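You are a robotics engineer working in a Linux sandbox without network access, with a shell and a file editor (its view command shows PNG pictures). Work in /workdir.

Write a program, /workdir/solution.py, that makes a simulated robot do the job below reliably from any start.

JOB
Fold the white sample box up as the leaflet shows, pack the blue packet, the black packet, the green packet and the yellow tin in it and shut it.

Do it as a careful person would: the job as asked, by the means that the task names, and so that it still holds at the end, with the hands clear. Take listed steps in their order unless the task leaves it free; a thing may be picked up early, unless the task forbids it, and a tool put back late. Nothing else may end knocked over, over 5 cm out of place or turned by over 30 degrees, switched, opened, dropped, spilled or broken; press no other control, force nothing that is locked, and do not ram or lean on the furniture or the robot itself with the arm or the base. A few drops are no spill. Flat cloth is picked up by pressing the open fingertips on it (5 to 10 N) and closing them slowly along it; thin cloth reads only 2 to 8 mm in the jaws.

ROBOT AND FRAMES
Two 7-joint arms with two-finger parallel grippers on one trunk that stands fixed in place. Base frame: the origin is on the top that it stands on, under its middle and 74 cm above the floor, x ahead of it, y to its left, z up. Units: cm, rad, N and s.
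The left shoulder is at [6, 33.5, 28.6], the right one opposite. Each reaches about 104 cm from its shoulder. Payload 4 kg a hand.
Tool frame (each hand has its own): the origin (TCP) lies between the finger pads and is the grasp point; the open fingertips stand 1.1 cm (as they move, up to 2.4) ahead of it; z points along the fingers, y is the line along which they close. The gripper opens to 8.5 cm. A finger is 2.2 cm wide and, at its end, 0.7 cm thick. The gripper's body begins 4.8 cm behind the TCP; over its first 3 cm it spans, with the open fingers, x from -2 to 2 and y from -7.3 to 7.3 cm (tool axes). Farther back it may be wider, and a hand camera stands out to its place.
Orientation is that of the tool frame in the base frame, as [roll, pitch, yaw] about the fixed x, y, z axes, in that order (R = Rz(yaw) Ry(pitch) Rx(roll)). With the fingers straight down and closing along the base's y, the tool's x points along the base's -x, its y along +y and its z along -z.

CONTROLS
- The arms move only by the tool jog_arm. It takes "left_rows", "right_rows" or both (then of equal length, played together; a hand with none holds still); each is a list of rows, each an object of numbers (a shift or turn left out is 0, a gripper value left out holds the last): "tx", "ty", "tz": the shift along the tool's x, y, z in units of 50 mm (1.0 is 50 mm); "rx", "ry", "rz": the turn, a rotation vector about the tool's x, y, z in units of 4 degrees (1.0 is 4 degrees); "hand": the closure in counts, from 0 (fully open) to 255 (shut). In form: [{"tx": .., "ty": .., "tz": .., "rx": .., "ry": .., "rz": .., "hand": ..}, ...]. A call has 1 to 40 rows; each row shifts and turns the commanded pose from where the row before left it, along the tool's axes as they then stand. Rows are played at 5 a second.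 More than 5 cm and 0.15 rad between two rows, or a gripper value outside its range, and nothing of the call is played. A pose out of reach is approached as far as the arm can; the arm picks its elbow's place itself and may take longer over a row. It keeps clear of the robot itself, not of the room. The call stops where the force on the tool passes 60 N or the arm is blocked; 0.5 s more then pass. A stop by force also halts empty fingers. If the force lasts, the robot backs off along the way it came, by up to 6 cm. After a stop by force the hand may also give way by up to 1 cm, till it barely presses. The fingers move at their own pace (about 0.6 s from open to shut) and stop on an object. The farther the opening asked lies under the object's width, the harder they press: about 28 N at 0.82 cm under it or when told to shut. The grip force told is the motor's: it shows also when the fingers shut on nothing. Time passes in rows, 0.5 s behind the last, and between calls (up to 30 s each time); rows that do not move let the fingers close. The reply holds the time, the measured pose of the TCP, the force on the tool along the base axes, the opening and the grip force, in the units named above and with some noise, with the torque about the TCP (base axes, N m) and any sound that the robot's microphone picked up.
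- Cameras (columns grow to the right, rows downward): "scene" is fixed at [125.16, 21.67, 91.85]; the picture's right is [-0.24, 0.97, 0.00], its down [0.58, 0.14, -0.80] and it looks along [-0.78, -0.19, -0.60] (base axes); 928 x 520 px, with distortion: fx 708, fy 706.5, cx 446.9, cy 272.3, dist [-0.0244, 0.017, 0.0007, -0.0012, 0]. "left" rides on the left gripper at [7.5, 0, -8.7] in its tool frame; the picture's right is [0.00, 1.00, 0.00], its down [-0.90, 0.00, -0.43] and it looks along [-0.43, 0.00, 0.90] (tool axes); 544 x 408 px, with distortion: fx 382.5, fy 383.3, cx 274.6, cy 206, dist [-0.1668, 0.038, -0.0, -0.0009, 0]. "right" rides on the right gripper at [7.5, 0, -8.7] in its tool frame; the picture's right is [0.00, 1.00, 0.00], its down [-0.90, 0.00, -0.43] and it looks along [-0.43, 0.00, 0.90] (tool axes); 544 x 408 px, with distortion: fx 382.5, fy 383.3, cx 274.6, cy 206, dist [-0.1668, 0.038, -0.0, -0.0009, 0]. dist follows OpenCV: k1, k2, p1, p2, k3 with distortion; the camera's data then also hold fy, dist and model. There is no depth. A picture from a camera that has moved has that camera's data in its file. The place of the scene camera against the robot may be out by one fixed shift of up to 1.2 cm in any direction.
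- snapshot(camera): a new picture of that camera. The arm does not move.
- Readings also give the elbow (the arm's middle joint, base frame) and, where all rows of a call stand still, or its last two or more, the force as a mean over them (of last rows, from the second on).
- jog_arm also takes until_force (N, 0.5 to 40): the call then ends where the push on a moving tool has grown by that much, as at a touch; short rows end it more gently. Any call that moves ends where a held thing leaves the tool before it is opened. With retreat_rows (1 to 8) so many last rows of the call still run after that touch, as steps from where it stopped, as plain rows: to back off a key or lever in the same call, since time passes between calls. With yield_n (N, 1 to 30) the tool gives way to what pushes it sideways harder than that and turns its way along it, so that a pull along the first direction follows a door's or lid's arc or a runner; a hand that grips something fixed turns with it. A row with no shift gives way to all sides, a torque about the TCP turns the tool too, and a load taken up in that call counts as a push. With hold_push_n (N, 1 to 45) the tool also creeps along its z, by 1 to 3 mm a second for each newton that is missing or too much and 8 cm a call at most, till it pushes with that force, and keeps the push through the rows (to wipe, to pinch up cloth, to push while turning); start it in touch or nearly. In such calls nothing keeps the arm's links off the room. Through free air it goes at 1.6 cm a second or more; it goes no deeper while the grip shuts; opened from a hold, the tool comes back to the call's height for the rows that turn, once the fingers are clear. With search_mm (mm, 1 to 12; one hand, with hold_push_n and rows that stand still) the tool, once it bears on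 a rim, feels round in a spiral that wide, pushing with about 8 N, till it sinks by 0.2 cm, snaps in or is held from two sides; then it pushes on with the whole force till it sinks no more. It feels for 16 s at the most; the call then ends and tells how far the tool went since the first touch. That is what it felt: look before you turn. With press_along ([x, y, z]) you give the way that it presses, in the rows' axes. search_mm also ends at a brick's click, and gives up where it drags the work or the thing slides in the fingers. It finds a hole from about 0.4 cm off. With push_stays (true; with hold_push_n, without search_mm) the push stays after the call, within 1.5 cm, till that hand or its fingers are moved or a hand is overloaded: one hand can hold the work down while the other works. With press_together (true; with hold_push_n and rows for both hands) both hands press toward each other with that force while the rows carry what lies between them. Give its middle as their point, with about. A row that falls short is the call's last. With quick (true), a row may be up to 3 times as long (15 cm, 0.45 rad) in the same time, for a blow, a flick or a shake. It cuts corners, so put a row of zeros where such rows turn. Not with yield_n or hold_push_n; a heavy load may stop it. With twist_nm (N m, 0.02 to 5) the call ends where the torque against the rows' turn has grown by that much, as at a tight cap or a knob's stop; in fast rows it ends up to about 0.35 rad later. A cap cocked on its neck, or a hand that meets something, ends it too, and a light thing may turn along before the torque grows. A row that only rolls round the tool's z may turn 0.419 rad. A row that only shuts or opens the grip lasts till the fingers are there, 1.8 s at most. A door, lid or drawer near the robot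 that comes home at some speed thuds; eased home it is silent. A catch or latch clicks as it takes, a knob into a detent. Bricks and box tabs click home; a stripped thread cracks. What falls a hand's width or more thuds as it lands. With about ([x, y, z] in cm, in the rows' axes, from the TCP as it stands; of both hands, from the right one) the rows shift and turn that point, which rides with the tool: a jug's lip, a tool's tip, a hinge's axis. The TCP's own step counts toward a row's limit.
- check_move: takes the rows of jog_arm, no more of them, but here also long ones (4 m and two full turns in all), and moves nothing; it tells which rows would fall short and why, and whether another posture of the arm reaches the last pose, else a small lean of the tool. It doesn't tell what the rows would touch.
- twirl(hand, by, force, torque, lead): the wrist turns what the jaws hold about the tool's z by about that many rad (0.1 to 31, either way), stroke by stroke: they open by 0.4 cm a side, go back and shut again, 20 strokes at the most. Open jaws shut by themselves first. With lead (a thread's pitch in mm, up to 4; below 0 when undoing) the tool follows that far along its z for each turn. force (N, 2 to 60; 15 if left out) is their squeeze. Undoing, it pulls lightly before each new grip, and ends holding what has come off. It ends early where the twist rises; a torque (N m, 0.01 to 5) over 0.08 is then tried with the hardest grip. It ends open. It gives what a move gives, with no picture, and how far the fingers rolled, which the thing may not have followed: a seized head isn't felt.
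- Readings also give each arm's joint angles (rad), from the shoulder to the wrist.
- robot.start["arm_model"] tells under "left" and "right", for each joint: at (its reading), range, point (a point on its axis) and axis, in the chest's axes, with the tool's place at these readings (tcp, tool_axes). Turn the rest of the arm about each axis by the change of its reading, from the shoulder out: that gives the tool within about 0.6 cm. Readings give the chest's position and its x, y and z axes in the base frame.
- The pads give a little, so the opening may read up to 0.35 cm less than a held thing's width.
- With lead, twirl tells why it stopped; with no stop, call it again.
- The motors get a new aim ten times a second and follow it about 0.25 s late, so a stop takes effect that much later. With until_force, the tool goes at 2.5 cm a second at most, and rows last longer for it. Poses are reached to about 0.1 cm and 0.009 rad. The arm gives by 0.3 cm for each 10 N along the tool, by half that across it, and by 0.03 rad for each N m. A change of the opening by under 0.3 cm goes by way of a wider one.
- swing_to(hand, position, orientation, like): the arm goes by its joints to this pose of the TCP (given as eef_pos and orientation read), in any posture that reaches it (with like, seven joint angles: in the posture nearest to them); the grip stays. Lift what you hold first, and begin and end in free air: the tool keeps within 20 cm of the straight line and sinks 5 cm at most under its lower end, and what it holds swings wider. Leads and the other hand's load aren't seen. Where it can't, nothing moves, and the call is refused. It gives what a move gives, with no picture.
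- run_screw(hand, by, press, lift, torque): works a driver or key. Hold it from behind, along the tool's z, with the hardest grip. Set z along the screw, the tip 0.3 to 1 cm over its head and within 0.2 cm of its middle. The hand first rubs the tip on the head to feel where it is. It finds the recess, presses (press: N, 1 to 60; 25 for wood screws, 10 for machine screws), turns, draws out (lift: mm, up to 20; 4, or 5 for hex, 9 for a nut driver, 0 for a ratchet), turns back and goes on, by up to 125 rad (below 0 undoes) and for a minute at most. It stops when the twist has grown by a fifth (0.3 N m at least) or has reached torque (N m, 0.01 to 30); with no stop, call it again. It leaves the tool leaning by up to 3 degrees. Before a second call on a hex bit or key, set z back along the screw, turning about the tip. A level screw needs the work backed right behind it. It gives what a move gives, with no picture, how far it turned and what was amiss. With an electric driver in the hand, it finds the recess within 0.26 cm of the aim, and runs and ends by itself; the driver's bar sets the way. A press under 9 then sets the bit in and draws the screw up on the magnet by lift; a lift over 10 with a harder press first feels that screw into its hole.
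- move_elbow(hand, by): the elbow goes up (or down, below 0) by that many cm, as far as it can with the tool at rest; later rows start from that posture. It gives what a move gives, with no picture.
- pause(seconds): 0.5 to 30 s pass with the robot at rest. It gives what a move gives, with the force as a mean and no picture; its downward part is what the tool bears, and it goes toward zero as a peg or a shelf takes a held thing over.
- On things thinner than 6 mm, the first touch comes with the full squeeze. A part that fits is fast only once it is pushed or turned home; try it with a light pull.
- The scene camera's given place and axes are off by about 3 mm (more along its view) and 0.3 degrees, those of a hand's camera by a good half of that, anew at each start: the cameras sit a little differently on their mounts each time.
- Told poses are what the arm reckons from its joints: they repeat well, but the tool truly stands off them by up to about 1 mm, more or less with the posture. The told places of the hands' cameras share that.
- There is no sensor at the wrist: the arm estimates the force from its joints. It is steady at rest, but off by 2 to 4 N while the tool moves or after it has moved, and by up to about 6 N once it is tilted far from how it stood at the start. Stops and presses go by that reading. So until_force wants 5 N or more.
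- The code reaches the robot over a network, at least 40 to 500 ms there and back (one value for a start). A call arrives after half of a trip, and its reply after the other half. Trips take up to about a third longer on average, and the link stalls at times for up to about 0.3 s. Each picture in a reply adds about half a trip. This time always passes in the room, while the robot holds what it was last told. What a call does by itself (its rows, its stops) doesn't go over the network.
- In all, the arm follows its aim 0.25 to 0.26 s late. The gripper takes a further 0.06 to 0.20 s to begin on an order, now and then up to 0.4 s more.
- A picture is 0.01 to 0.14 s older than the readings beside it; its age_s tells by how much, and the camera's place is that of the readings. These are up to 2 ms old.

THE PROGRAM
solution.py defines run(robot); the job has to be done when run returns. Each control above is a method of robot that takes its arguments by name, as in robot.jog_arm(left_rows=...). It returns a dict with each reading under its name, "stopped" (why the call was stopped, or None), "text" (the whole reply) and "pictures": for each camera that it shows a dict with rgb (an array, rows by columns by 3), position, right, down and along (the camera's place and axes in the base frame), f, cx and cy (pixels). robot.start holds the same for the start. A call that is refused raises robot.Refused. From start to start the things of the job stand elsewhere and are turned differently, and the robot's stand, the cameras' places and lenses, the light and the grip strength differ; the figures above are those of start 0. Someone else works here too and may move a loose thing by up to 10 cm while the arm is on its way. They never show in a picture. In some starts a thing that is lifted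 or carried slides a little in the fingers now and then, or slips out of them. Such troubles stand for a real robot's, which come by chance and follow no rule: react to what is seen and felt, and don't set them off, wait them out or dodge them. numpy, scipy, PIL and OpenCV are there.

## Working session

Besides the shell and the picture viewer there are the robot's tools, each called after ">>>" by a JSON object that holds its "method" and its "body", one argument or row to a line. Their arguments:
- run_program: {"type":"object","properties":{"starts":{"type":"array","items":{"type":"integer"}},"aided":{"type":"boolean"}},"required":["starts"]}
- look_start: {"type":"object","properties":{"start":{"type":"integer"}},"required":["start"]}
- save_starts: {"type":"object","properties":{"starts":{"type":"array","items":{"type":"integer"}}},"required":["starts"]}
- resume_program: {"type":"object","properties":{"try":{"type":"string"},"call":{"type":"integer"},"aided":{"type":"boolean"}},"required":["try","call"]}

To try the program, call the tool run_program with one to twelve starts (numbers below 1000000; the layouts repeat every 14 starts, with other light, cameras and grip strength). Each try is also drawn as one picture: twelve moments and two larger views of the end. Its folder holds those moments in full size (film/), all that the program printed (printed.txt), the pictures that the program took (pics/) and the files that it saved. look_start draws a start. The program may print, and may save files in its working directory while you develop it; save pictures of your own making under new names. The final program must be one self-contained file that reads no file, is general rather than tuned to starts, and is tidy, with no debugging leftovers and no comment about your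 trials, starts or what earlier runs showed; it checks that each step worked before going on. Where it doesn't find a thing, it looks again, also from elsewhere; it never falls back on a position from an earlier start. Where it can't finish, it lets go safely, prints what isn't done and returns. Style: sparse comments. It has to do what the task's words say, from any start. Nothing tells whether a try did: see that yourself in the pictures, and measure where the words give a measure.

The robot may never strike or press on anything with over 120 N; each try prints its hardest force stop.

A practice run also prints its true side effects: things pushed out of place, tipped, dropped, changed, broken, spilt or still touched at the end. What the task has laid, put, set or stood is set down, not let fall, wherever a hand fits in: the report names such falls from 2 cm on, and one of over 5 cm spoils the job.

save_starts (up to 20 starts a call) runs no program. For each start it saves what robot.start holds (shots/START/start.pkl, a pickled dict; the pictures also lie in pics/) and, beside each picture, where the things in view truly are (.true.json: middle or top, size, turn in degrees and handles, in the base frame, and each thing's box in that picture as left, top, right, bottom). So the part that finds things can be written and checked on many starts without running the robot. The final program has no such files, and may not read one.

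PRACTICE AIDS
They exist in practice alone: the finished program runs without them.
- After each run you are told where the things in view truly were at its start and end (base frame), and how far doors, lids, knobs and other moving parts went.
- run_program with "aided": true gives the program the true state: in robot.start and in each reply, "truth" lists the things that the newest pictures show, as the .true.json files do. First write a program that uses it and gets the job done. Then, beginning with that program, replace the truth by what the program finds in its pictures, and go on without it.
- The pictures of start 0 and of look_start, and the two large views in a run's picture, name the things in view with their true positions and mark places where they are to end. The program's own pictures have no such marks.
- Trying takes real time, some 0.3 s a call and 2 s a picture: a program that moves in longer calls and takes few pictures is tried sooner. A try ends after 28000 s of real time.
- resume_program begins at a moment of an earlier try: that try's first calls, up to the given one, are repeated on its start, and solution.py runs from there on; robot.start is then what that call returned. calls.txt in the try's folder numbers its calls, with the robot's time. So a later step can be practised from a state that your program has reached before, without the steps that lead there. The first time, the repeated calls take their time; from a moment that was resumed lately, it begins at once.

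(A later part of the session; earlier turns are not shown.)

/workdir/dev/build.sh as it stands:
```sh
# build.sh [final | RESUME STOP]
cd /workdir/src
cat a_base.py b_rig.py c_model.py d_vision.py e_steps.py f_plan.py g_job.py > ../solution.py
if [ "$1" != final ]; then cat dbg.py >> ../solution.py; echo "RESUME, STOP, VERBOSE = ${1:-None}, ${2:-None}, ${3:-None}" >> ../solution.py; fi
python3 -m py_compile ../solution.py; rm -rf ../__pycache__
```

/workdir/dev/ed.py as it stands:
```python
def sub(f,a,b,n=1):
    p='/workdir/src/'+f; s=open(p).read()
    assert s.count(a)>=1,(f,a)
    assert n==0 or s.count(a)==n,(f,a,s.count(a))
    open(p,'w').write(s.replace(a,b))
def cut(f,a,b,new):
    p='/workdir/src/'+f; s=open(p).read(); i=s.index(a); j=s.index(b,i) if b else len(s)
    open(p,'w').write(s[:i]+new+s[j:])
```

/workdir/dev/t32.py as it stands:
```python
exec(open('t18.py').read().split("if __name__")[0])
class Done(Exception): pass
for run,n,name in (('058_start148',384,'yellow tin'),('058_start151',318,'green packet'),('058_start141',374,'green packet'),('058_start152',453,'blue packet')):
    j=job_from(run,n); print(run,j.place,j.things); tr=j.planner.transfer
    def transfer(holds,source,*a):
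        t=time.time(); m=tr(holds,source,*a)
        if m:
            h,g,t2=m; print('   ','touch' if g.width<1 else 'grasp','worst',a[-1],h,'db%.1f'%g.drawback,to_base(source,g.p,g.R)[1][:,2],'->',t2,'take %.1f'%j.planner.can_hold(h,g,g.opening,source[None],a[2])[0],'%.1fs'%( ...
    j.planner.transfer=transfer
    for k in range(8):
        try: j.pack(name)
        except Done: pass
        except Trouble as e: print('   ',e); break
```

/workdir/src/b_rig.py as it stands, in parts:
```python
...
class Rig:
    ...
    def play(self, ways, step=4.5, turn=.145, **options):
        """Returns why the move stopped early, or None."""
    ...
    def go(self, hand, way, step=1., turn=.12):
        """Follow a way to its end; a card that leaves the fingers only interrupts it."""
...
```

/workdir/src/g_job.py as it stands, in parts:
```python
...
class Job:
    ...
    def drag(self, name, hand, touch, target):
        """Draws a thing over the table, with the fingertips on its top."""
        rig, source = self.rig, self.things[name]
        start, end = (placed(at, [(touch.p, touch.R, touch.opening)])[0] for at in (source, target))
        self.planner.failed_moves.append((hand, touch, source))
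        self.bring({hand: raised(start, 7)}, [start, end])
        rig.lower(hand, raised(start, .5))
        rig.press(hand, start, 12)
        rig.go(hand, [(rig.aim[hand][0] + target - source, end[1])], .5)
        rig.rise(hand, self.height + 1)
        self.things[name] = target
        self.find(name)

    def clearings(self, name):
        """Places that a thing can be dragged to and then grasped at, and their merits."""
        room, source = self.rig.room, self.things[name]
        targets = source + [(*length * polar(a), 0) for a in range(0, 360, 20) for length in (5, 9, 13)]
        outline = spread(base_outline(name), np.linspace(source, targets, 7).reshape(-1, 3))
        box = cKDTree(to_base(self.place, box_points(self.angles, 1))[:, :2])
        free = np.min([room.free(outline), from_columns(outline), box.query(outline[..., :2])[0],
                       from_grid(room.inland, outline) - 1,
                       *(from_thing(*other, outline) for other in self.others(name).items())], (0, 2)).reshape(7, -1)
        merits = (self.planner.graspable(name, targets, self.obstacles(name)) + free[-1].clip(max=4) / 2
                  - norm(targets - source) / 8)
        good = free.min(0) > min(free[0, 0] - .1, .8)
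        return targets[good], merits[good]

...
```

```bash
cd /workdir/runs; for d in 060_*; do echo == $d; cut -c1-170 $d/log.txt; done
```

```text
== 060_start11
[29 83s 74r] survey at [  19.8   -7.7 -161.3] err [ 0.   -0.07] -0.3 blu [ 28  16 104] bla [ 28  28 147] gre [ 1 25  4] yel [18 23  0]
[29 83s 75r] DRAG green packet right db1.0 [ 1. 25.  4.] -> [ 6. 17.  4.]
     >> 31 jog_arm right hand out of reach, approached as far as the arm can: row 33 (row 33: the arm would meet the other arm; short by 1.7 cm and 0.035 rad)
   found green packet [ 5. 18.  4.] err [ 0.25 -0.2 ]
lean 20 off 0.8 z [-0.33  0.09 -0.94]
[39 122s 99r] DRAG blue packet left db1.7 [ 28.  16. 104.] -> [ 26.  21. 104.]
   found blue packet [ 26.  20. 105.] err [-0.1 -0.2]
lean 40 off 0.8 z [-0.35 -0.54 -0.77]
[47 146s 116r] DRAG black packet left db2.2 [ 28.  28. 147.] -> [ 21.  34. 147.]
   found black packet [ 23.  32. 148.] err [ 0.   -0.35]
lean 20 off 1.5 z [-0.34 -0.02 -0.94]
[55 167s 130r] DRAG green packet right db2.8 [ 5. 18.  4.] -> [14. 15.  4.]
     >> 56 jog_arm right hand out of reach, approached as far as the arm can: row 25 (row 25: the arm would meet the other arm; short by 1.4 cm and 0.035 rad)
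   found green packet [ 5. 18.  4.] err [-0.05 -0.3 ]
lean 20 off 0.0 z [-0.3   0.17 -0.94]
[63 194s 146r] DRAG yellow tin right db0.5 [18. 23.  0.] -> [13. 25.  0.]
   found yellow tin [14. 24.  0.] err [ 0.1 -0.2]
lean 55 off 0.0 z [-0.79 -0.21 -0.57]
[71 223s 161r] DRAG blue packet left db1.4 [ 26.  20. 105.] -> [ 18.  17. 105.]
   found blue packet [ 18.  17. 104.] err [-0.05 -0.3 ]
lean 55 off 1.5 z [-0.82  0.02 -0.57]
[79 246s 175r] DRAG black packet left db3.6 [ 23.  32. 148.] -> [ 26.  19. 148.]
   found black packet [ 24.  24. 142.] err [-0.25 -0.4 ]
lean 55 off 1.5 z [-0.82 -0.06 -0.57]
[86 267s 189r] DRAG green packet right db3.6 [ 5. 18.  4.] -> [ 5. 13.  4.]
   found green packet [ 5. 14.  2.] err [0.3 0. ]
lean 55 off 1.5 z [-0.71 -0.41 -0.57]
[94 290s 202r] DRAG yellow tin left db3.6 [14. 24.  0.] -> [18. 32.  0.]
   found yellow tin [18. 32.  0.] err [ 0.1 -0.2]
## The box is folded, packed and shut.
END 222r 
== 060_start151
[29 72s 68r] survey at [  20.    -7.6 -161.5] err [-0.14 -0.07] -0.5 blu [ 29  16 104] bla [ 28  28 146] gre [ 1 24  5] yel [18 23  0]
[29 72s 69r] DRAG green packet right db1.0 [ 1. 24.  5.] -> [ 6. 17.  5.]
     >> 31 jog_arm right hand out of reach, approached as far as the arm can: row 33 (row 33: the arm would meet the other arm; short by 2.4 cm and 0.052 rad)
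   found green packet [ 5. 18.  4.] err [-0.1  -0.25]
lean 40 off 0.8 z [-0.47 -0.44 -0.77]
[40 109s 94r] DRAG blue packet left db2.2 [ 29.  16. 104.] -> [ 26.  21. 104.]
   found blue packet [ 26.  20. 104.] err [-0.2  -0.15]
lean 55 off 0.0 z [-0.06 -0.82 -0.57]
[48 127s 107r] DRAG black packet left db1.4 [ 28.  28. 146.] -> [ 29.  37. 146.]
   found black packet [ 29.  35. 141.] err [-0.15  0.1 ]
lean 55 off 1.5 z [-0.82 -0.05 -0.57]
[56 148s 122r] DRAG green packet right db3.6 [ 5. 18.  4.] -> [13. 14.  4.]
   found green packet [  7.  17. 180.] err [ 0.05 -0.3 ]
lean 0 off 0.8 z [ 0.  0. -1.]
[65 168s 135r] DRAG yellow tin right db1.2 [18. 23.  0.] -> [19. 32.  0.]
   found yellow tin [19. 31.  0.] err [-0.2 -0.2]
lean 0 off 0.0 z [ 0.  0. -1.]
[74 194s 150r] DRAG blue packet right db0.0 [ 26.  20. 104.] -> [ 18.  23. 104.]
   found blue packet [ 18.  23. 105.] err [-0.4 -0.1]
lean 40 off 0.8 z [-0.4  -0.5  -0.77]
[82 215s 163r] DRAG black packet left db2.2 [ 29.  35. 141.] -> [ 27.  23. 141.]
     >> 87 jog_arm stopped in row 23 (left hand): the force on the tool passed its limit at 60 N (the readings are from after the stop)
the left hand stopped: stopped in row 23 (left hand): the force on the tool passed its limit at 60 N (the readings are from after the stop); the commanded pose is now the
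lean 55 off 0.0 z [-0.41 -0.71 -0.57]
[91 237s 176r] DRAG yellow tin left db1.4 [19. 31.  0.] -> [29. 23.  0.]
   found yellow tin [29. 24.  0.] err [0.05 0.05]
## The box is folded, packed and shut.
END 193r 
```

```bash
cd /workdir/src; python3 - <<'EOF'
exec(open('../dev/ed.py').read())
sub('g_job.py',"rig.go(hand, [(rig.aim[hand][0] + target - source, end[1])], .5)","rig.play({hand: [(rig.aim[hand][0] + target - source, end[1])]}, .5, until_force=20)")
sub('g_job.py',"for length in (5, 9, 13)]","for length in (4, 7, 10)]")
EOF
cd ../dev; python3 t32.py | grep -A2 "151\|141"; sh build.sh
```

```text
058_start151 [ 13.86 -19.82 328.24] {'green packet': array([ 1. , 24.4,  1.5]), 'yellow tin': array([17.8, 22.9,  0. ])}
    touch worst inf right db1.0 [-0.34  0.55 -0.77] -> [ 4.5  18.34  1.5 ] take 2.5 0.4s
    touch worst inf left db1.4 [-0.43  0.7  -0.57] -> [ 4.5  18.34  1.5 ] take 2.5 0.4s
--
058_start141 [ 22.54 -17.     1.16] {'green packet': array([  9.4,  28.7, 199.5]), 'yellow tin': array([16.95, 29.35,  0.  ])}
    touch worst inf right db3.6 [-0.62  0.53 -0.57] -> [ 11.14  18.85 199.5 ] take 0.8 0.6s
    touch worst inf left db3.6 [-0.62  0.53 -0.57] -> [ 11.14  18.85 199.5 ] take 0.8 0.6s
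```

>>> {"method": "run_program", "body": {
  "starts": [155,165,162,166,154,164,158,159,156,157],
  "aided": true
}}

```text
start 155: the program ran to its end; ended at 1372 s after 466 calls; force stops 0; side effects: none; picture: runs/061_start155/film.png
truly, at the start (base frame, cm): white sample box middle [17.0, -4.1, 0.2], turned -160.0 degrees; blue packet middle [24.3, 20.4, 1.0], turned 63.0 degrees; white sample box inside top [17.1, -4.2, 0.3], turned -160.0 degrees; black packet middle [17.2, 39.5, 0.9], turned 168.0 degrees; green packet middle [8.2, 20.2, 1.0], turned -164.0 degrees; yellow tin middle [17.1, 29.1, 0.9], turned 103.0 degrees; white sample box left side middle [27.5, -0.2, 0.2], turned to -0.0 degrees (shut 90.0, open 0.0); white sample box left front ear middle [23.9, 9.4, 0.2], turned to -0.0 degrees (shut 90.0, open 0.0); white sample box left back ear middle [31.1, -9.7, 0.2], turned to 0.0 degrees (shut 90.0, open 0.0); white sample box left lid wing middle [33.6, -19.5, 0.2], turned to -0.0 degrees (shut 90.0, open 0.0); white sample box front wall middle [13.5, 5.5, 0.2], turned to -0.0 degrees (shut 90.0, open 0.0); white sample box wall top middle [12.4, 8.2, 0.2], turned to -0.0 degrees (shut 90.0, open 0.0); white sample box back wall middle [20.6, -13.7, 0.2], turned to -0.0 degrees (shut 90.0, open 0.0); white sample box inner wall middle [11.4, 10.9, 0.2], turned to -0.0 degrees (shut 90.0, open 0.0)
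truly, at the end (base frame, cm): white sample box middle [23.5, 32.8, 0.2], turned 4.0 degrees; white sample box right lid wing middle [31.5, 33.7, 3.3], turned to 94.4 degrees (shut 90.0, open 0.0); white sample box right side middle [32.2, 33.4, 2.7], turned to 89.3 degrees (shut 90.0, open 0.0); white sample box lid middle [23.5, 33.5, 5.2], turned to 92.7 degrees (shut 90.0, open 0.0); white sample box back wall middle [23.0, 40.6, 2.7], turned to 87.6 degrees (shut 90.0, open 0.0); white sample box wall top middle [24.0, 25.5, 5.3], turned to 78.9 degrees (shut 90.0, open 0.0); white sample box lid flap middle [23.9, 26.3, 3.1], turned to 87.1 degrees (shut 90.0, open 0.0); white sample box inner wall middle [23.9, 25.9, 2.9], turned to 100.2 degrees (shut 90.0, open 0.0); white sample box front wall middle [24.0, 25.2, 2.7], turned to 89.6 degrees (shut 90.0, open 0.0); white sample box left back ear middle [17.2, 39.8, 2.7], turned to 89.4 degrees (shut 90.0, open 0.0); white sample box left lid wing middle [15.4, 32.7, 3.3], turned to 94.0 degrees (shut 90.0, open 0.0); white sample box left side middle [14.8, 32.3, 2.7], turned to 89.3 degrees (shut 90.0, open 0.0)
truly, parts that move: white sample box left side turns from 90 (shut) to 0 (open) degrees: -0 at the start, -0 to 146.8 on the way, 89.3 at the end; white sample box left front ear turns from 90 (shut) to 0 (open) degrees: -0 at the start, -27.9 to 153.5 on the way, 89.6 at the end; white sample box left back ear turns from 90 (shut) to 0 (open) degrees: 0 at the start, -27.9 to 153.6 on the way, 89.4 at the end; white sample box left lid wing turns from 90 (shut) to 0 (open) degrees: -0 at the start, -0 to 168.2 on the way, 94 at the end; white sample box front wall turns from 90 (shut) to 0 (open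) degrees: -0 at the start, -0.1 to 90.7 on the way, 89.6 at the end; white sample box wall top turns from 90 (shut) to 0 (open) degrees: -0 at the start, -1.9 to 85 on the way, 78.9 at the end; white sample box back wall turns from 90 (shut) to 0 (open) degrees: -0 at the start, -0.4 to 90.5 on the way, 87.6 at the end; white sample box inner wall turns from 90 (shut) to 0 (open) degrees: -0 at the start, -0.1 to 122.5 on the way, 100.2 at the end

start 165: the program ran to its end; ended at 1236 s after 434 calls; force stops 0; side effects: none; picture: runs/061_start165/film.png
truly, at the start (base frame, cm): white sample box middle [19.9, -7.7, 0.2], turned -161.0 degrees; blue packet middle [28.6, 16.1, 1.0], turned 104.0 degrees; white sample box inside top [19.9, -7.9, 0.3], turned -161.0 degrees; black packet middle [27.9, 28.1, 0.9], turned -35.0 degrees; green packet middle [1.5, 24.2, 1.0], turned -175.0 degrees; yellow tin middle [17.9, 22.7, 0.9], turned 79.0 degrees; white sample box left side middle [30.5, -4.1, 0.2], turned to 0.0 degrees (shut 90.0, open 0.0); white sample box left front ear middle [27.2, 5.6, 0.2], turned to -0.0 degrees (shut 90.0, open 0.0); white sample box left back ear middle [33.8, -13.8, 0.2], turned to 0.0 degrees (shut 90.0, open 0.0); white sample box front wall middle [16.6, 2.0, 0.2], turned to -0.0 degrees (shut 90.0, open 0.0); white sample box wall top middle [15.7, 4.7, 0.2], turned to -0.0 degrees (shut 90.0, open 0.0); white sample box back wall middle [23.2, -17.4, 0.2], turned to -0.0 degrees (shut 90.0, open 0.0); white sample box inner wall middle [14.8, 7.4, 0.2], turned to -0.0 degrees (shut 90.0, open 0.0); white sample box left lid wing middle [36.0, -23.6, 0.2], turned to 0.0 degrees (shut 90.0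, open 0.0); white sample box lid middle [26.3, -26.6, 0.2], turned to -0.0 degrees (shut 90.0, open 0.0); white sample box right side middle [9.3, -11.3, 0.2], turned to -0.0 degrees (shut 90.0, open 0.0)
truly, at the end (base frame, cm): white sample box middle [28.4, 28.4, 0.2], turned 0.0 degrees; white sample box lid middle [28.4, 29.1, 5.1], turned to 92.2 degrees (shut 90.0, open 0.0); white sample box right lid wing middle [36.4, 28.8, 3.2], turned to 96.1 degrees (shut 90.0, open 0.0); white sample box right side middle [37.1, 28.5, 2.7], turned to 89.3 degrees (shut 90.0, open 0.0); white sample box back wall middle [28.3, 36.2, 2.7], turned to 88.7 degrees (shut 90.0, open 0.0); white sample box wall top middle [28.4, 21.1, 5.3], turned to 80.0 degrees (shut 90.0, open 0.0); white sample box left back ear middle [22.5, 35.7, 2.7], turned to 89.5 degrees (shut 90.0, open 0.0); white sample box lid flap middle [28.4, 21.9, 2.9], turned to 87.8 degrees (shut 90.0, open 0.0); white sample box inner wall middle [28.4, 21.5, 2.9], turned to 99.1 degrees (shut 90.0, open 0.0); white sample box left lid wing middle [20.3, 28.7, 3.2], turned to 94.3 degrees (shut 90.0, open 0.0); white sample box front wall middle [28.5, 20.8, 2.7], turned to 89.5 degrees (shut 90.0, open 0.0); white sample box left side middle [19.7, 28.4, 2.7], turned to 89.3 degrees (shut 90.0, open 0.0)
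truly, parts that move: white sample box left side turns from 90 (shut) to 0 (open) degrees: 0 at the start, 0 to 146.9 on the way, 89.3 at the end; white sample box left front ear turns from 90 (shut) to 0 (open) degrees: -0 at the start, -28.1 to 153.8 on the way, 89.6 at the end; white sample box left back ear turns from 90 (shut) to 0 (open) degrees: 0 at the start, -28.1 to 154.5 on the way, 89.5 at the end; white sample box front wall turns from 90 (shut) to 0 (open) degrees: -0 at the start, -0.6 to 90.6 on the way, 89.5 at the end; white sample box wall top turns from 90 (shut) to 0 (open) degrees: -0 at the start, -1 to 84.4 on the way, 80 at the end; white sample box back wall turns from 90 (shut) to 0 (open) degrees: -0 at the start, -0.4 to 90.5 on the way, 88.7 at the end; white sample box inner wall turns from 90 (shut) to 0 (open) degrees: -0 at the start, -0.1 to 123.4 on the way, 99.1 at the end; white sample box left lid wing turns from 90 (shut) to 0 (open) degrees: 0 at the start, 0 to 167.7 on the way, 94.3 at the end

start 162: the program ran to its end; ended at 1192 s after 408 calls; force stops 0; side effects: none; picture: runs/061_start162/film.png
truly, at the start (base frame, cm): white sample box middle [23.9, 0.4, 0.2], turned 161.0 degrees; blue packet middle [46.9, 22.1, 1.0], turned -132.0 degrees; white sample box inside top [23.8, 0.2, 0.3], turned 161.0 degrees; black packet middle [39.3, 15.0, 0.9], turned 98.0 degrees; green packet middle [23.9, 27.3, 1.0], turned -176.0 degrees; yellow tin middle [41.2, 29.8, 0.9], turned 13.0 degrees; white sample box left front ear middle [37.8, 6.4, 0.2], turned to -0.0 degrees (shut 90.0, open 0.0); white sample box left side middle [34.5, -3.3, 0.2], turned to 0.0 degrees (shut 90.0, open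 0.0); white sample box front wall middle [27.2, 10.1, 0.2], turned to -0.0 degrees (shut 90.0, open 0.0); white sample box wall top middle [28.1, 12.8, 0.2], turned to -0.0 degrees (shut 90.0, open 0.0); white sample box inner wall middle [29.1, 15.5, 0.2], turned to -0.0 degrees (shut 90.0, open 0.0); white sample box left back ear middle [31.1, -12.9, 0.2], turned to 0.0 degrees (shut 90.0, open 0.0); white sample box back wall middle [20.5, -9.3, 0.2], turned to -0.0 degrees (shut 90.0, open 0.0); white sample box right front ear middle [16.6, 13.7, 0.2], turned to -0.0 degrees (shut 90.0, open 0.0); white sample box right side middle [13.3, 4.1, 0.2], turned to -0.0 degrees (shut 90.0, open 0.0); white sample box left lid wing middle [26.9, -22.0, 0.2], turned to 0.0 degrees (shut 90.0, open 0.0)
truly, at the end (base frame, cm): white sample box middle [35.4, 12.7, 0.2], turned -59.0 degrees; white sample box left back ear middle [38.7, 21.5, 2.7], turned to 89.5 degrees (shut 90.0, open 0.0); white sample box left lid wing middle [31.5, 19.8, 3.2], turned to 95.5 degrees (shut 90.0, open 0.0); white sample box left side middle [31.0, 20.2, 2.7], turned to 89.3 degrees (shut 90.0, open 0.0); white sample box back wall middle [42.0, 16.7, 2.7], turned to 89.1 degrees (shut 90.0, open 0.0); white sample box lid middle [35.9, 13.0, 5.2], turned to 91.5 degrees (shut 90.0, open 0.0)
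truly, parts that move: white sample box left front ear turns from 90 (shut) to 0 (open) degrees: -0 at the start, -27.9 to 154.9 on the way, 89.6 at the end; white sample box left side turns from 90 (shut) to 0 (open) degrees: 0 at the start, 0 to 146.7 on the way, 89.3 at the end; white sample box front wall turns from 90 (shut) to 0 (open) degrees: -0 at the start, -0.4 to 90.6 on the way, 89.5 at the end; white sample box wall top turns from 90 (shut) to 0 (open) degrees: -0 at the start, -1.1 to 83.7 on the way, 79.8 at the end; white sample box inner wall turns from 90 (shut) to 0 (open) degrees: -0 at the start, -0 to 109.7 on the way, 99.3 at the end; white sample box left back ear turns from 90 (shut) to 0 (open) degrees: 0 at the start, -27.9 to 155.6 on the way, 89.5 at the end; white sample box back wall turns from 90 (shut) to 0 (open) degrees: -0 at the start, -0.4 to 90.5 on the way, 89.1 at the end; white sample box right front ear turns from 90 (shut) to 0 (open) degrees: -0 at the start, -28 to 156.6 on the way, 89.6 at the end

start 166: the program ran to its end; ended at 1436 s after 497 calls; force stops 0; side effects: none; picture: runs/061_start166/film.png
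truly, at the start (base frame, cm): white sample box middle [10.7, -12.7, 0.2], turned 142.0 degrees; blue packet middle [33.4, -12.9, 1.0], turned -136.0 degrees; white sample box inside top [10.6, -12.8, 0.3], turned 142.0 degrees; black packet middle [12.2, 11.3, 0.9], turned -162.0 degrees; green packet middle [26.6, 7.0, 1.0], turned -69.0 degrees; yellow tin middle [35.1, -2.1, 0.9], turned 135.0 degrees; white sample box left front ear middle [25.9, -11.4, 0.2], turned to -0.0 degrees (shut 90.0, open 0.0); white sample box left side middle [19.6, -19.5, 0.2], turned to 0.0 degrees (shut 90.0, open 0.0); white sample box left back ear middle [13.3, -27.6, 0.2], turned to 0.0 degrees (shut 90.0, open 0.0)
truly, at the end (base frame, cm): white sample box middle [38.2, -0.4, 0.2], turned -7.0 degrees
truly, parts that move: white sample box left front ear turns from 90 (shut) to 0 (open) degrees: -0 at the start, -27.9 to 159.9 on the way, 89.6 at the end; white sample box left side turns from 90 (shut) to 0 (open) degrees: 0 at the start, 0 to 146.6 on the way, 89.3 at the end; white sample box left back ear turns from 90 (shut) to 0 (open) degrees: 0 at the start, -27.9 to 152.9 on the way, 89.6 at the end; white sample box inner wall turns from 90 (shut) to 0 (open) degrees: -0 at the start, -0.1 to 121.1 on the way, 101.7 at the end; white sample box wall top turns from 90 (shut) to 0 (open) degrees: -0 at the start, -1 to 81.3 on the way, 77.3 at the end; white sample box front wall turns from 90 (shut) to 0 (open) degrees: -0 at the start, -0.1 to 90.6 on the way, 89.6 at the end; white sample box back wall turns from 90 (shut) to 0 (open) degrees: -0 at the start, -0.7 to 90.5 on the way, 89.3 at the end; white sample box lid turns from 90 (shut) to 0 (open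) degrees: -0 at the start, -0.4 to 91.4 on the way, 91.4 at the end

start 154: the program ran to its end; ended at 1298 s after 436 calls; force stops 1, the hardest at 60 N; side effects: none; picture: runs/061_start154/film.png
truly, at the start (base frame, cm): white sample box middle [17.6, -13.6, 0.2], turned 115.0 degrees; blue packet middle [28.2, 15.9, 1.0], turned -103.0 degrees; white sample box inside top [17.4, -13.7, 0.3], turned 115.0 degrees; black packet middle [39.5, 23.5, 0.9], turned 2.0 degrees; green packet middle [36.0, 2.6, 1.0], turned 130.0 degrees; yellow tin middle [47.4, 7.4, 0.9], turned -61.0 degrees; white sample box left front ear middle [31.6, -19.5, 0.2], turned to -0.0 degrees (shut 90.0, open 0.0); white sample box inner wall middle [32.1, -6.9, 0.2], turned to -0.0 degrees (shut 90.0, open 0.0); white sample box wall top middle [29.5, -8.1, 0.2], turned to -0.0 degrees (shut 90.0, open 0.0); white sample box front wall middle [26.9, -9.3, 0.2], turned to -0.0 degrees (shut 90.0, open 0.0); white sample box left side middle [22.3, -23.8, 0.2], turned to 0.0 degrees (shut 90.0, open 0.0); white sample box right front ear middle [22.2, 0.9, 0.2], turned to -0.0 degrees (shut 90.0, open 0.0); white sample box left back ear middle [13.1, -28.1, 0.2], turned to 0.0 degrees (shut 90.0, open 0.0); white sample box right side middle [12.9, -3.5, 0.2], turned to -0.0 degrees (shut 90.0, open 0.0)
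truly, at the end (base frame, cm): white sample box middle [43.4, 6.9, 0.2], turned 169.0 degrees; white sample box wall top middle [44.8, 14.1, 5.3], turned to 80.9 degrees (shut 90.0, open 0.0); white sample box front wall middle [44.9, 14.4, 2.7], turned to 89.5 degrees (shut 90.0, open 0.0); white sample box inner wall middle [44.8, 13.8, 2.8], turned to 98.2 degrees (shut 90.0, open 0.0); white sample box lid flap middle [44.7, 13.4, 3.0], turned to 89.1 degrees (shut 90.0, open 0.0)
truly, parts that move: white sample box left front ear turns from 90 (shut) to 0 (open) degrees: -0 at the start, -25 to 155.3 on the way, 89.6 at the end; white sample box inner wall turns from 90 (shut) to 0 (open) degrees: -0 at the start, -0 to 111 on the way, 98.2 at the end; white sample box wall top turns from 90 (shut) to 0 (open) degrees: -0 at the start, -0.7 to 84 on the way, 80.9 at the end; white sample box front wall turns from 90 (shut) to 0 (open) degrees: -0 at the start, -0.1 to 90.7 on the way, 89.5 at the end; white sample box left side turns from 90 (shut) to 0 (open) degrees: 0 at the start, 0 to 145.3 on the way, 89.3 at the end; white sample box right front ear turns from 90 (shut) to 0 (open) degrees: -0 at the start, -27.9 to 152 on the way, 89.6 at the end; white sample box left back ear turns from 90 (shut) to 0 (open) degrees: 0 at the start, -25 to 155.8 on the way, 89.6 at the end; white sample box right side turns from 90 (shut) to 0 (open) degrees: -0 at the start, -0 to 146.9 on the way, 89.3 at the end

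start 164: the program ran to its end; ended at 1164 s after 443 calls; force stops 0; side effects: none; picture: runs/061_start164/film.png
truly, at the start (base frame, cm): white sample box middle [12.2, -15.3, 0.2], turned 145.0 degrees; blue packet middle [39.7, 2.4, 1.0], turned 106.0 degrees; white sample box inside top [12.1, -15.4, 0.3], turned 145.0 degrees; black packet middle [4.0, 10.5, 0.9], turned -104.0 degrees; green packet middle [32.0, 9.2, 1.0], turned 93.0 degrees; yellow tin middle [26.0, 16.2, 0.9], turned 25.0 degrees; white sample box left front ear middle [27.2, -13.4, 0.2], turned to -0.0 degrees (shut 90.0, open 0.0); white sample box left side middle [21.3, -21.8, 0.2], turned to 0.0 degrees (shut 90.0, open 0.0); white sample box inner wall middle [21.4, -2.2, 0.2], turned to -0.0 degrees (shut 90.0, open 0.0); white sample box wall top middle [19.7, -4.6, 0.2], turned to -0.0 degrees (shut 90.0, open 0.0); white sample box left back ear middle [15.4, -30.1, 0.2], turned to 0.0 degrees (shut 90.0, open 0.0); white sample box front wall middle [18.1, -6.9, 0.2], turned to -0.0 degrees (shut 90.0, open 0.0)
truly, at the end (base frame, cm): white sample box middle [34.3, 7.9, 0.2], turned -4.0 degrees; white sample box back wall middle [34.8, 15.6, 2.7], turned to 89.7 degrees (shut 90.0, open 0.0)
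truly, parts that move: white sample box left front ear turns from 90 (shut) to 0 (open) degrees: -0 at the start, -33.7 to 154.9 on the way, 89.6 at the end; white sample box left side turns from 90 (shut) to 0 (open) degrees: 0 at the start, 0 to 148.2 on the way, 89.3 at the end; white sample box inner wall turns from 90 (shut) to 0 (open) degrees: -0 at the start, -0 to 121.5 on the way, 97.9 at the end; white sample box wall top turns from 90 (shut) to 0 (open) degrees: -0 at the start, -0.2 to 85.3 on the way, 81.2 at the end; white sample box left back ear turns from 90 (shut) to 0 (open) degrees: 0 at the start, -33.7 to 152.5 on the way, 89.6 at the end; white sample box front wall turns from 90 (shut) to 0 (open) degrees: -0 at the start, -0.2 to 90.6 on the way, 89.5 at the end; white sample box back wall turns from 90 (shut) to 0 (open) degrees: -0 at the start, -0.2 to 90.5 on the way, 89.7 at the end; white sample box right side turns from 90 (shut) to 0 (open) degrees: -0 at the start, -0 to 147.3 on the way, 89.3 at the end

start 158: the program ran to its end; ended at 2048 s after 746 calls; force stops 0; side effects: none; picture: runs/061_start158/film.png
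truly, at the start (base frame, cm): white sample box middle [23.4, -28.4, 0.2], turned 43.0 degrees; blue packet middle [43.9, -49.1, 1.0], turned -65.0 degrees; white sample box inside top [23.3, -28.2, 0.3], turned 43.0 degrees; black packet middle [36.5, -51.3, 0.9], turned -43.0 degrees; green packet middle [45.0, -19.1, 1.0], turned 74.0 degrees; yellow tin middle [25.6, -57.4, 0.9], turned 0.0 degrees; white sample box right front ear middle [38.6, -28.1, 0.2], turned to -0.0 degrees (shut 90.0, open 0.0); leaflet middle [27.0, 8.3, 13.3], turned -55.0 degrees; white sample box inner wall middle [34.4, -40.0, 0.2], turned to -0.0 degrees (shut 90.0, open 0.0); white sample box wall top middle [32.4, -37.9, 0.2], turned to -0.0 degrees (shut 90.0, open 0.0); white sample box front wall middle [30.4, -35.8, 0.2], turned to -0.0 degrees (shut 90.0, open 0.0); white sample box right side middle [31.6, -20.7, 0.2], turned to -0.0 degrees (shut 90.0, open 0.0); white sample box right back ear middle [24.5, -13.3, 0.2], turned to 0.0 degrees (shut 90.0, open 0.0); white sample box right lid wing middle [16.9, -6.7, 0.2], turned to 0.0 degrees (shut 90.0, open 0.0); white sample box back wall middle [16.4, -20.9, 0.2], turned to -0.0 degrees (shut 90.0, open 0.0); white sample box left side middle [15.3, -36.1, 0.2], turned to 0.0 degrees (shut 90.0, open 0.0)
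truly, at the end (base frame, cm): white sample box middle [37.5, -37.8, 0.2], turned -132.0 degrees; blue packet middle [39.1, -35.2, 1.3], turned -50.0 degrees; white sample box inside top [37.7, -37.9, 0.3], turned -132.0 degrees; black packet middle [37.9, -43.2, 1.2], turned 138.0 degrees; green packet middle [33.6, -38.9, 1.3], turned -42.0 degrees; yellow tin middle [42.3, -40.3, 1.2], turned -21.0 degrees; white sample box lid flap middle [40.8, -40.7, 18.9], turned to 36.1 degrees (shut 90.0, open 0.0); white sample box lid middle [43.8, -43.5, 11.0], turned to 56.3 degrees (shut 90.0, open 0.0); white sample box left lid wing middle [47.8, -36.2, 10.7], turned to 93.9 degrees (shut 90.0, open 0.0); white sample box right lid wing middle [36.8, -48.2, 10.7], turned to 89.6 degrees (shut 90.0, open 0.0); white sample box wall top middle [32.1, -32.8, 5.4], turned to 74.2 degrees (shut 90.0, open 0.0); white sample box left back ear middle [46.9, -38.6, 2.6], turned to 88.3 degrees (shut 90.0, open 0.0); white sample box right back ear middle [39.1, -47.0, 2.6], turned to 88.3 degrees (shut 90.0, open 0.0); white sample box back wall middle [44.3, -44.0, 2.2], turned to 52.7 degrees (shut 90.0, open 0.0); white sample box left side middle [43.4, -31.5, 2.7], turned to 91.2 degrees (shut 90.0, open 0.0); white sample box right side middle [31.7, -44.1, 2.7], turned to 91.2 degrees (shut 90.0, open 0.0)
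truly, parts that move: white sample box right front ear turns from 90 (shut) to 0 (open) degrees: -0 at the start, -27.9 to 157.3 on the way, 89.6 at the end; white sample box inner wall turns from 90 (shut) to 0 (open) degrees: -0 at the start, -0 to 121.1 on the way, 104.7 at the end; white sample box wall top turns from 90 (shut) to 0 (open) degrees: -0 at the start, -0.9 to 86.2 on the way, 74.2 at the end; white sample box front wall turns from 90 (shut) to 0 (open) degrees: -0 at the start, -0.4 to 90.8 on the way, 89.7 at the end; white sample box right side turns from 90 (shut) to 0 (open) degrees: -0 at the start, -0 to 146.5 on the way, 91.2 at the end; white sample box right back ear turns from 90 (shut) to 0 (open) degrees: 0 at the start, -27.9 to 154 on the way, 88.3 at the end; white sample box right lid wing turns from 90 (shut) to 0 (open) degrees: 0 at the start, 0 to 170.2 on the way, 89.6 at the end; white sample box back wall turns from 90 (shut) to 0 (open) degrees: -0 at the start, -0.4 to 90.7 on the way, 52.7 at the end

start 159: the program ran to its end; ended at 1733 s after 597 calls; force stops 0; side effects: none; picture: runs/061_start159/film.png
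truly, at the start (base frame, cm): white sample box middle [13.4, -16.3, 0.2], turned 33.0 degrees; white sample box inside top [13.4, -16.1, 0.3], turned 33.0 degrees; black packet middle [31.7, -34.6, 0.9], turned -74.0 degrees; green packet middle [39.3, -39.4, 1.0], turned -49.0 degrees; leaflet middle [26.2, 8.8, 13.3], turned -49.0 degrees; white sample box right front ear middle [28.4, -18.8, 0.2], turned to -0.0 degrees (shut 90.0, open 0.0); white sample box inner wall middle [22.1, -29.6, 0.2], turned to -0.0 degrees (shut 90.0, open 0.0); white sample box right side middle [22.9, -10.2, 0.2], turned to -0.0 degrees (shut 90.0, open 0.0); white sample box wall top middle [20.6, -27.3, 0.2], turned to -0.0 degrees (shut 90.0, open 0.0); white sample box front wall middle [19.0, -24.8, 0.2], turned to -0.0 degrees (shut 90.0, open 0.0); white sample box right back ear middle [17.3, -1.6, 0.2], turned to 0.0 degrees (shut 90.0, open 0.0)
truly, at the end (base frame, cm): white sample box middle [32.6, -27.5, 0.2], turned -131.0 degrees; blue packet middle [32.8, -23.1, 1.3], turned -41.0 degrees; white sample box inside top [32.7, -27.6, 0.3], turned -131.0 degrees; black packet middle [33.1, -31.8, 1.2], turned -41.0 degrees; green packet middle [28.4, -27.2, 1.3], turned -41.0 degrees; yellow tin middle [37.7, -28.2, 1.2], turned 49.0 degrees; white sample box lid middle [33.1, -27.9, 5.2], turned to 93.0 degrees (shut 90.0, open 0.0); white sample box right back ear middle [34.3, -36.7, 2.7], turned to 89.6 degrees (shut 90.0, open 0.0); white sample box back wall middle [38.5, -32.6, 2.7], turned to 87.6 degrees (shut 90.0, open 0.0); white sample box left back ear middle [42.0, -27.9, 2.7], turned to 89.6 degrees (shut 90.0, open 0.0); white sample box right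 lid wing middle [27.6, -33.8, 3.2], turned to 93.8 degrees (shut 90.0, open 0.0); white sample box right side middle [26.9, -34.0, 2.7], turned to 89.4 degrees (shut 90.0, open 0.0); white sample box wall top middle [27.1, -22.6, 5.3], turned to 75.8 degrees (shut 90.0, open 0.0); white sample box left lid wing middle [38.2, -21.7, 3.2], turned to 94.3 degrees (shut 90.0, open 0.0); white sample box left side middle [38.3, -20.9, 2.7], turned to 89.4 degrees (shut 90.0, open 0.0); white sample box lid flap middle [27.7, -23.2, 3.0], turned to 86.8 degrees (shut 90.0, open 0.0)
truly, parts that move: white sample box right front ear turns from 90 (shut) to 0 (open) degrees: -0 at the start, -27.9 to 159.4 on the way, 89.6 at the end; white sample box inner wall turns from 90 (shut) to 0 (open) degrees: -0 at the start, -0.1 to 122.8 on the way, 103.2 at the end; white sample box right side turns from 90 (shut) to 0 (open) degrees: -0 at the start, -0 to 146.8 on the way, 89.4 at the end; white sample box wall top turns from 90 (shut) to 0 (open) degrees: -0 at the start, -0.8 to 81 on the way, 75.8 at the end; white sample box front wall turns from 90 (shut) to 0 (open) degrees: -0 at the start, -0.4 to 90.8 on the way, 89.6 at the end; white sample box right back ear turns from 90 (shut) to 0 (open) degrees: 0 at the start, -27.9 to 155.1 on the way, 89.6 at the end; white sample box right lid wing turns from 90 (shut) to 0 (open) degrees: 0 at the start, 0 to 169.4 on the way, 93.8 at the end; white sample box back wall turns from 90 (shut) to 0 (open) degrees: -0 at the start, -0.5 to 90.5 on the way, 87.6 at the end

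start 156: the program ran to its end; ended at 1005 s after 355 calls; force stops 0; side effects: none; picture: runs/061_start156/film.png
truly, at the start (base frame, cm): white sample box middle [53.2, 14.3, 0.2], turned -175.0 degrees; blue packet middle [46.5, 48.9, 1.0], turned 28.0 degrees; white sample box inside top [53.2, 14.1, 0.3], turned -175.0 degrees; black packet middle [48.5, 38.6, 0.9], turned 121.0 degrees; green packet middle [58.2, 46.3, 1.0], turned 162.0 degrees; yellow tin middle [58.8, 56.2, 0.9], turned -67.0 degrees; leaflet middle [20.0, -5.5, 13.3], turned 94.0 degrees; white sample box right back ear middle [42.9, 3.2, 0.2], turned to 0.0 degrees (shut 90.0, open 0.0); white sample box right lid wing middle [44.7, -6.7, 0.2], turned to 0.0 degrees (shut 90.0, open 0.0); white sample box right side middle [42.0, 13.4, 0.2], turned to -0.0 degrees (shut 90.0, open 0.0); white sample box back wall middle [54.0, 4.1, 0.2], turned to -0.0 degrees (shut 90.0, open 0.0); white sample box lid middle [54.8, -5.6, 0.2], turned to -0.0 degrees (shut 90.0, open 0.0); white sample box right front ear middle [41.2, 23.6, 0.2], turned to -0.0 degrees (shut 90.0, open 0.0); white sample box lid flap middle [55.6, -14.8, 0.2], turned to 0.0 degrees (shut 90.0, open 0.0); white sample box front wall middle [52.3, 24.5, 0.2], turned to -0.0 degrees (shut 90.0, open 0.0); white sample box left back ear middle [65.2, 5.1, 0.2], turned to 0.0 degrees (shut 90.0, open 0.0)
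truly, at the end (base frame, cm): yellow tin middle [54.4, -2.1, 1.2], turned -127.0 degrees; black nozzle holder middle [37.0, -43.0, 2.6], turned -90.0 degrees; red suction cup middle [43.0, -34.0, 0.9], turned -90.0 degrees; green seal ring middle [49.0, -43.0, 1.5], turned -90.0 degrees; seal rest middle [49.0, -43.0, 0.8], turned 90.0 degrees; grey end plate middle [41.0, -64.0, 1.8], turned 90.0 degrees
truly, parts that move: white sample box right back ear turns from 90 (shut) to 0 (open) degrees: 0 at the start, -32.4 to 153.8 on the way, 89.5 at the end; white sample box right lid wing turns from 90 (shut) to 0 (open) degrees: 0 at the start, 0 to 168.1 on the way, 93.8 at the end; white sample box right side turns from 90 (shut) to 0 (open) degrees: -0 at the start, -0 to 148 on the way, 89.3 at the end; white sample box back wall turns from 90 (shut) to 0 (open) degrees: -0 at the start, -0.2 to 90.5 on the way, 87.5 at the end; white sample box lid turns from 90 (shut) to 0 (open) degrees: -0 at the start, -0.2 to 92.7 on the way, 92.7 at the end; white sample box right front ear turns from 90 (shut) to 0 (open) degrees: -0 at the start, -32.4 to 152.4 on the way, 89.6 at the end; white sample box lid flap turns from 90 (shut) to 0 (open) degrees: 0 at the start, 0 to 113.8 on the way, 87 at the end; white sample box front wall turns from 90 (shut) to 0 (open) degrees: -0 at the start, -0.1 to 90.6 on the way, 89.5 at the end

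start 157: the program ran to its end; ended at 1066 s after 383 calls; force stops 0; side effects: none; picture: runs/061_start157/film.png
truly, at the start (base frame, cm): white sample box middle [52.5, 17.0, 0.2], turned 176.0 degrees; blue packet middle [46.6, 55.0, 1.0], turned 81.0 degrees; white sample box inside top [52.5, 16.9, 0.3], turned 176.0 degrees; black packet middle [49.0, 46.0, 0.9], turned 76.0 degrees; green packet middle [37.4, 41.7, 1.0], turned -86.0 degrees; yellow tin middle [57.4, 53.3, 0.9], turned 143.0 degrees; leaflet middle [18.8, 3.8, 13.3], turned 100.0 degrees; white sample box right back ear middle [40.6, 7.8, 0.2], turned to 0.0 degrees (shut 90.0, open 0.0); white sample box right lid wing middle [40.9, -2.4, 0.2], turned to 0.0 degrees (shut 90.0, open 0.0); white sample box inner wall middle [53.8, 33.0, 0.2], turned to -0.0 degrees (shut 90.0, open 0.0); white sample box back wall middle [51.8, 6.8, 0.2], turned to -0.0 degrees (shut 90.0, open 0.0); white sample box lid middle [51.0, -2.8, 0.2], turned to -0.0 degrees (shut 90.0, open 0.0); white sample box right side middle [41.4, 17.9, 0.2], turned to -0.0 degrees (shut 90.0, open 0.0); white sample box wall top middle [53.5, 30.1, 0.2], turned to -0.0 degrees (shut 90.0, open 0.0); white sample box right front ear middle [42.2, 28.1, 0.2], turned to -0.0 degrees (shut 90.0, open 0.0); white sample box lid flap middle [50.3, -12.0, 0.2], turned to 0.0 degrees (shut 90.0, open 0.0)
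truly, at the end (base frame, cm): white sample box middle [56.9, 1.4, 0.2], turned 15.0 degrees; black nozzle holder middle [37.0, -43.0, 2.6], turned -90.0 degrees; red suction cup middle [43.0, -34.0, 0.9], turned -90.0 degrees; green seal ring middle [49.0, -43.0, 1.5], turned -90.0 degrees; seal rest middle [49.0, -43.0, 0.8], turned 90.0 degrees; grey end plate middle [41.0, -64.0, 1.8], turned 90.0 degrees
truly, parts that move: white sample box right back ear turns from 90 (shut) to 0 (open) degrees: 0 at the start, -27.9 to 153.8 on the way, 89.5 at the end; white sample box right lid wing turns from 90 (shut) to 0 (open) degrees: 0 at the start, 0 to 170.2 on the way, 95.5 at the end; white sample box inner wall turns from 90 (shut) to 0 (open) degrees: -0 at the start, -0 to 121.8 on the way, 96.1 at the end; white sample box back wall turns from 90 (shut) to 0 (open) degrees: -0 at the start, -0.4 to 90.5 on the way, 88.6 at the end; white sample box lid turns from 90 (shut) to 0 (open) degrees: -0 at the start, -0.3 to 92.3 on the way, 92.3 at the end; white sample box right side turns from 90 (shut) to 0 (open) degrees: -0 at the start, -0 to 146.8 on the way, 89.3 at the end; white sample box wall top turns from 90 (shut) to 0 (open) degrees: -0 at the start, -0.6 to 87 on the way, 83.1 at the end; white sample box right front ear turns from 90 (shut) to 0 (open) degrees: -0 at the start, -27.9 to 154.2 on the way, 89.6 at the end
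```

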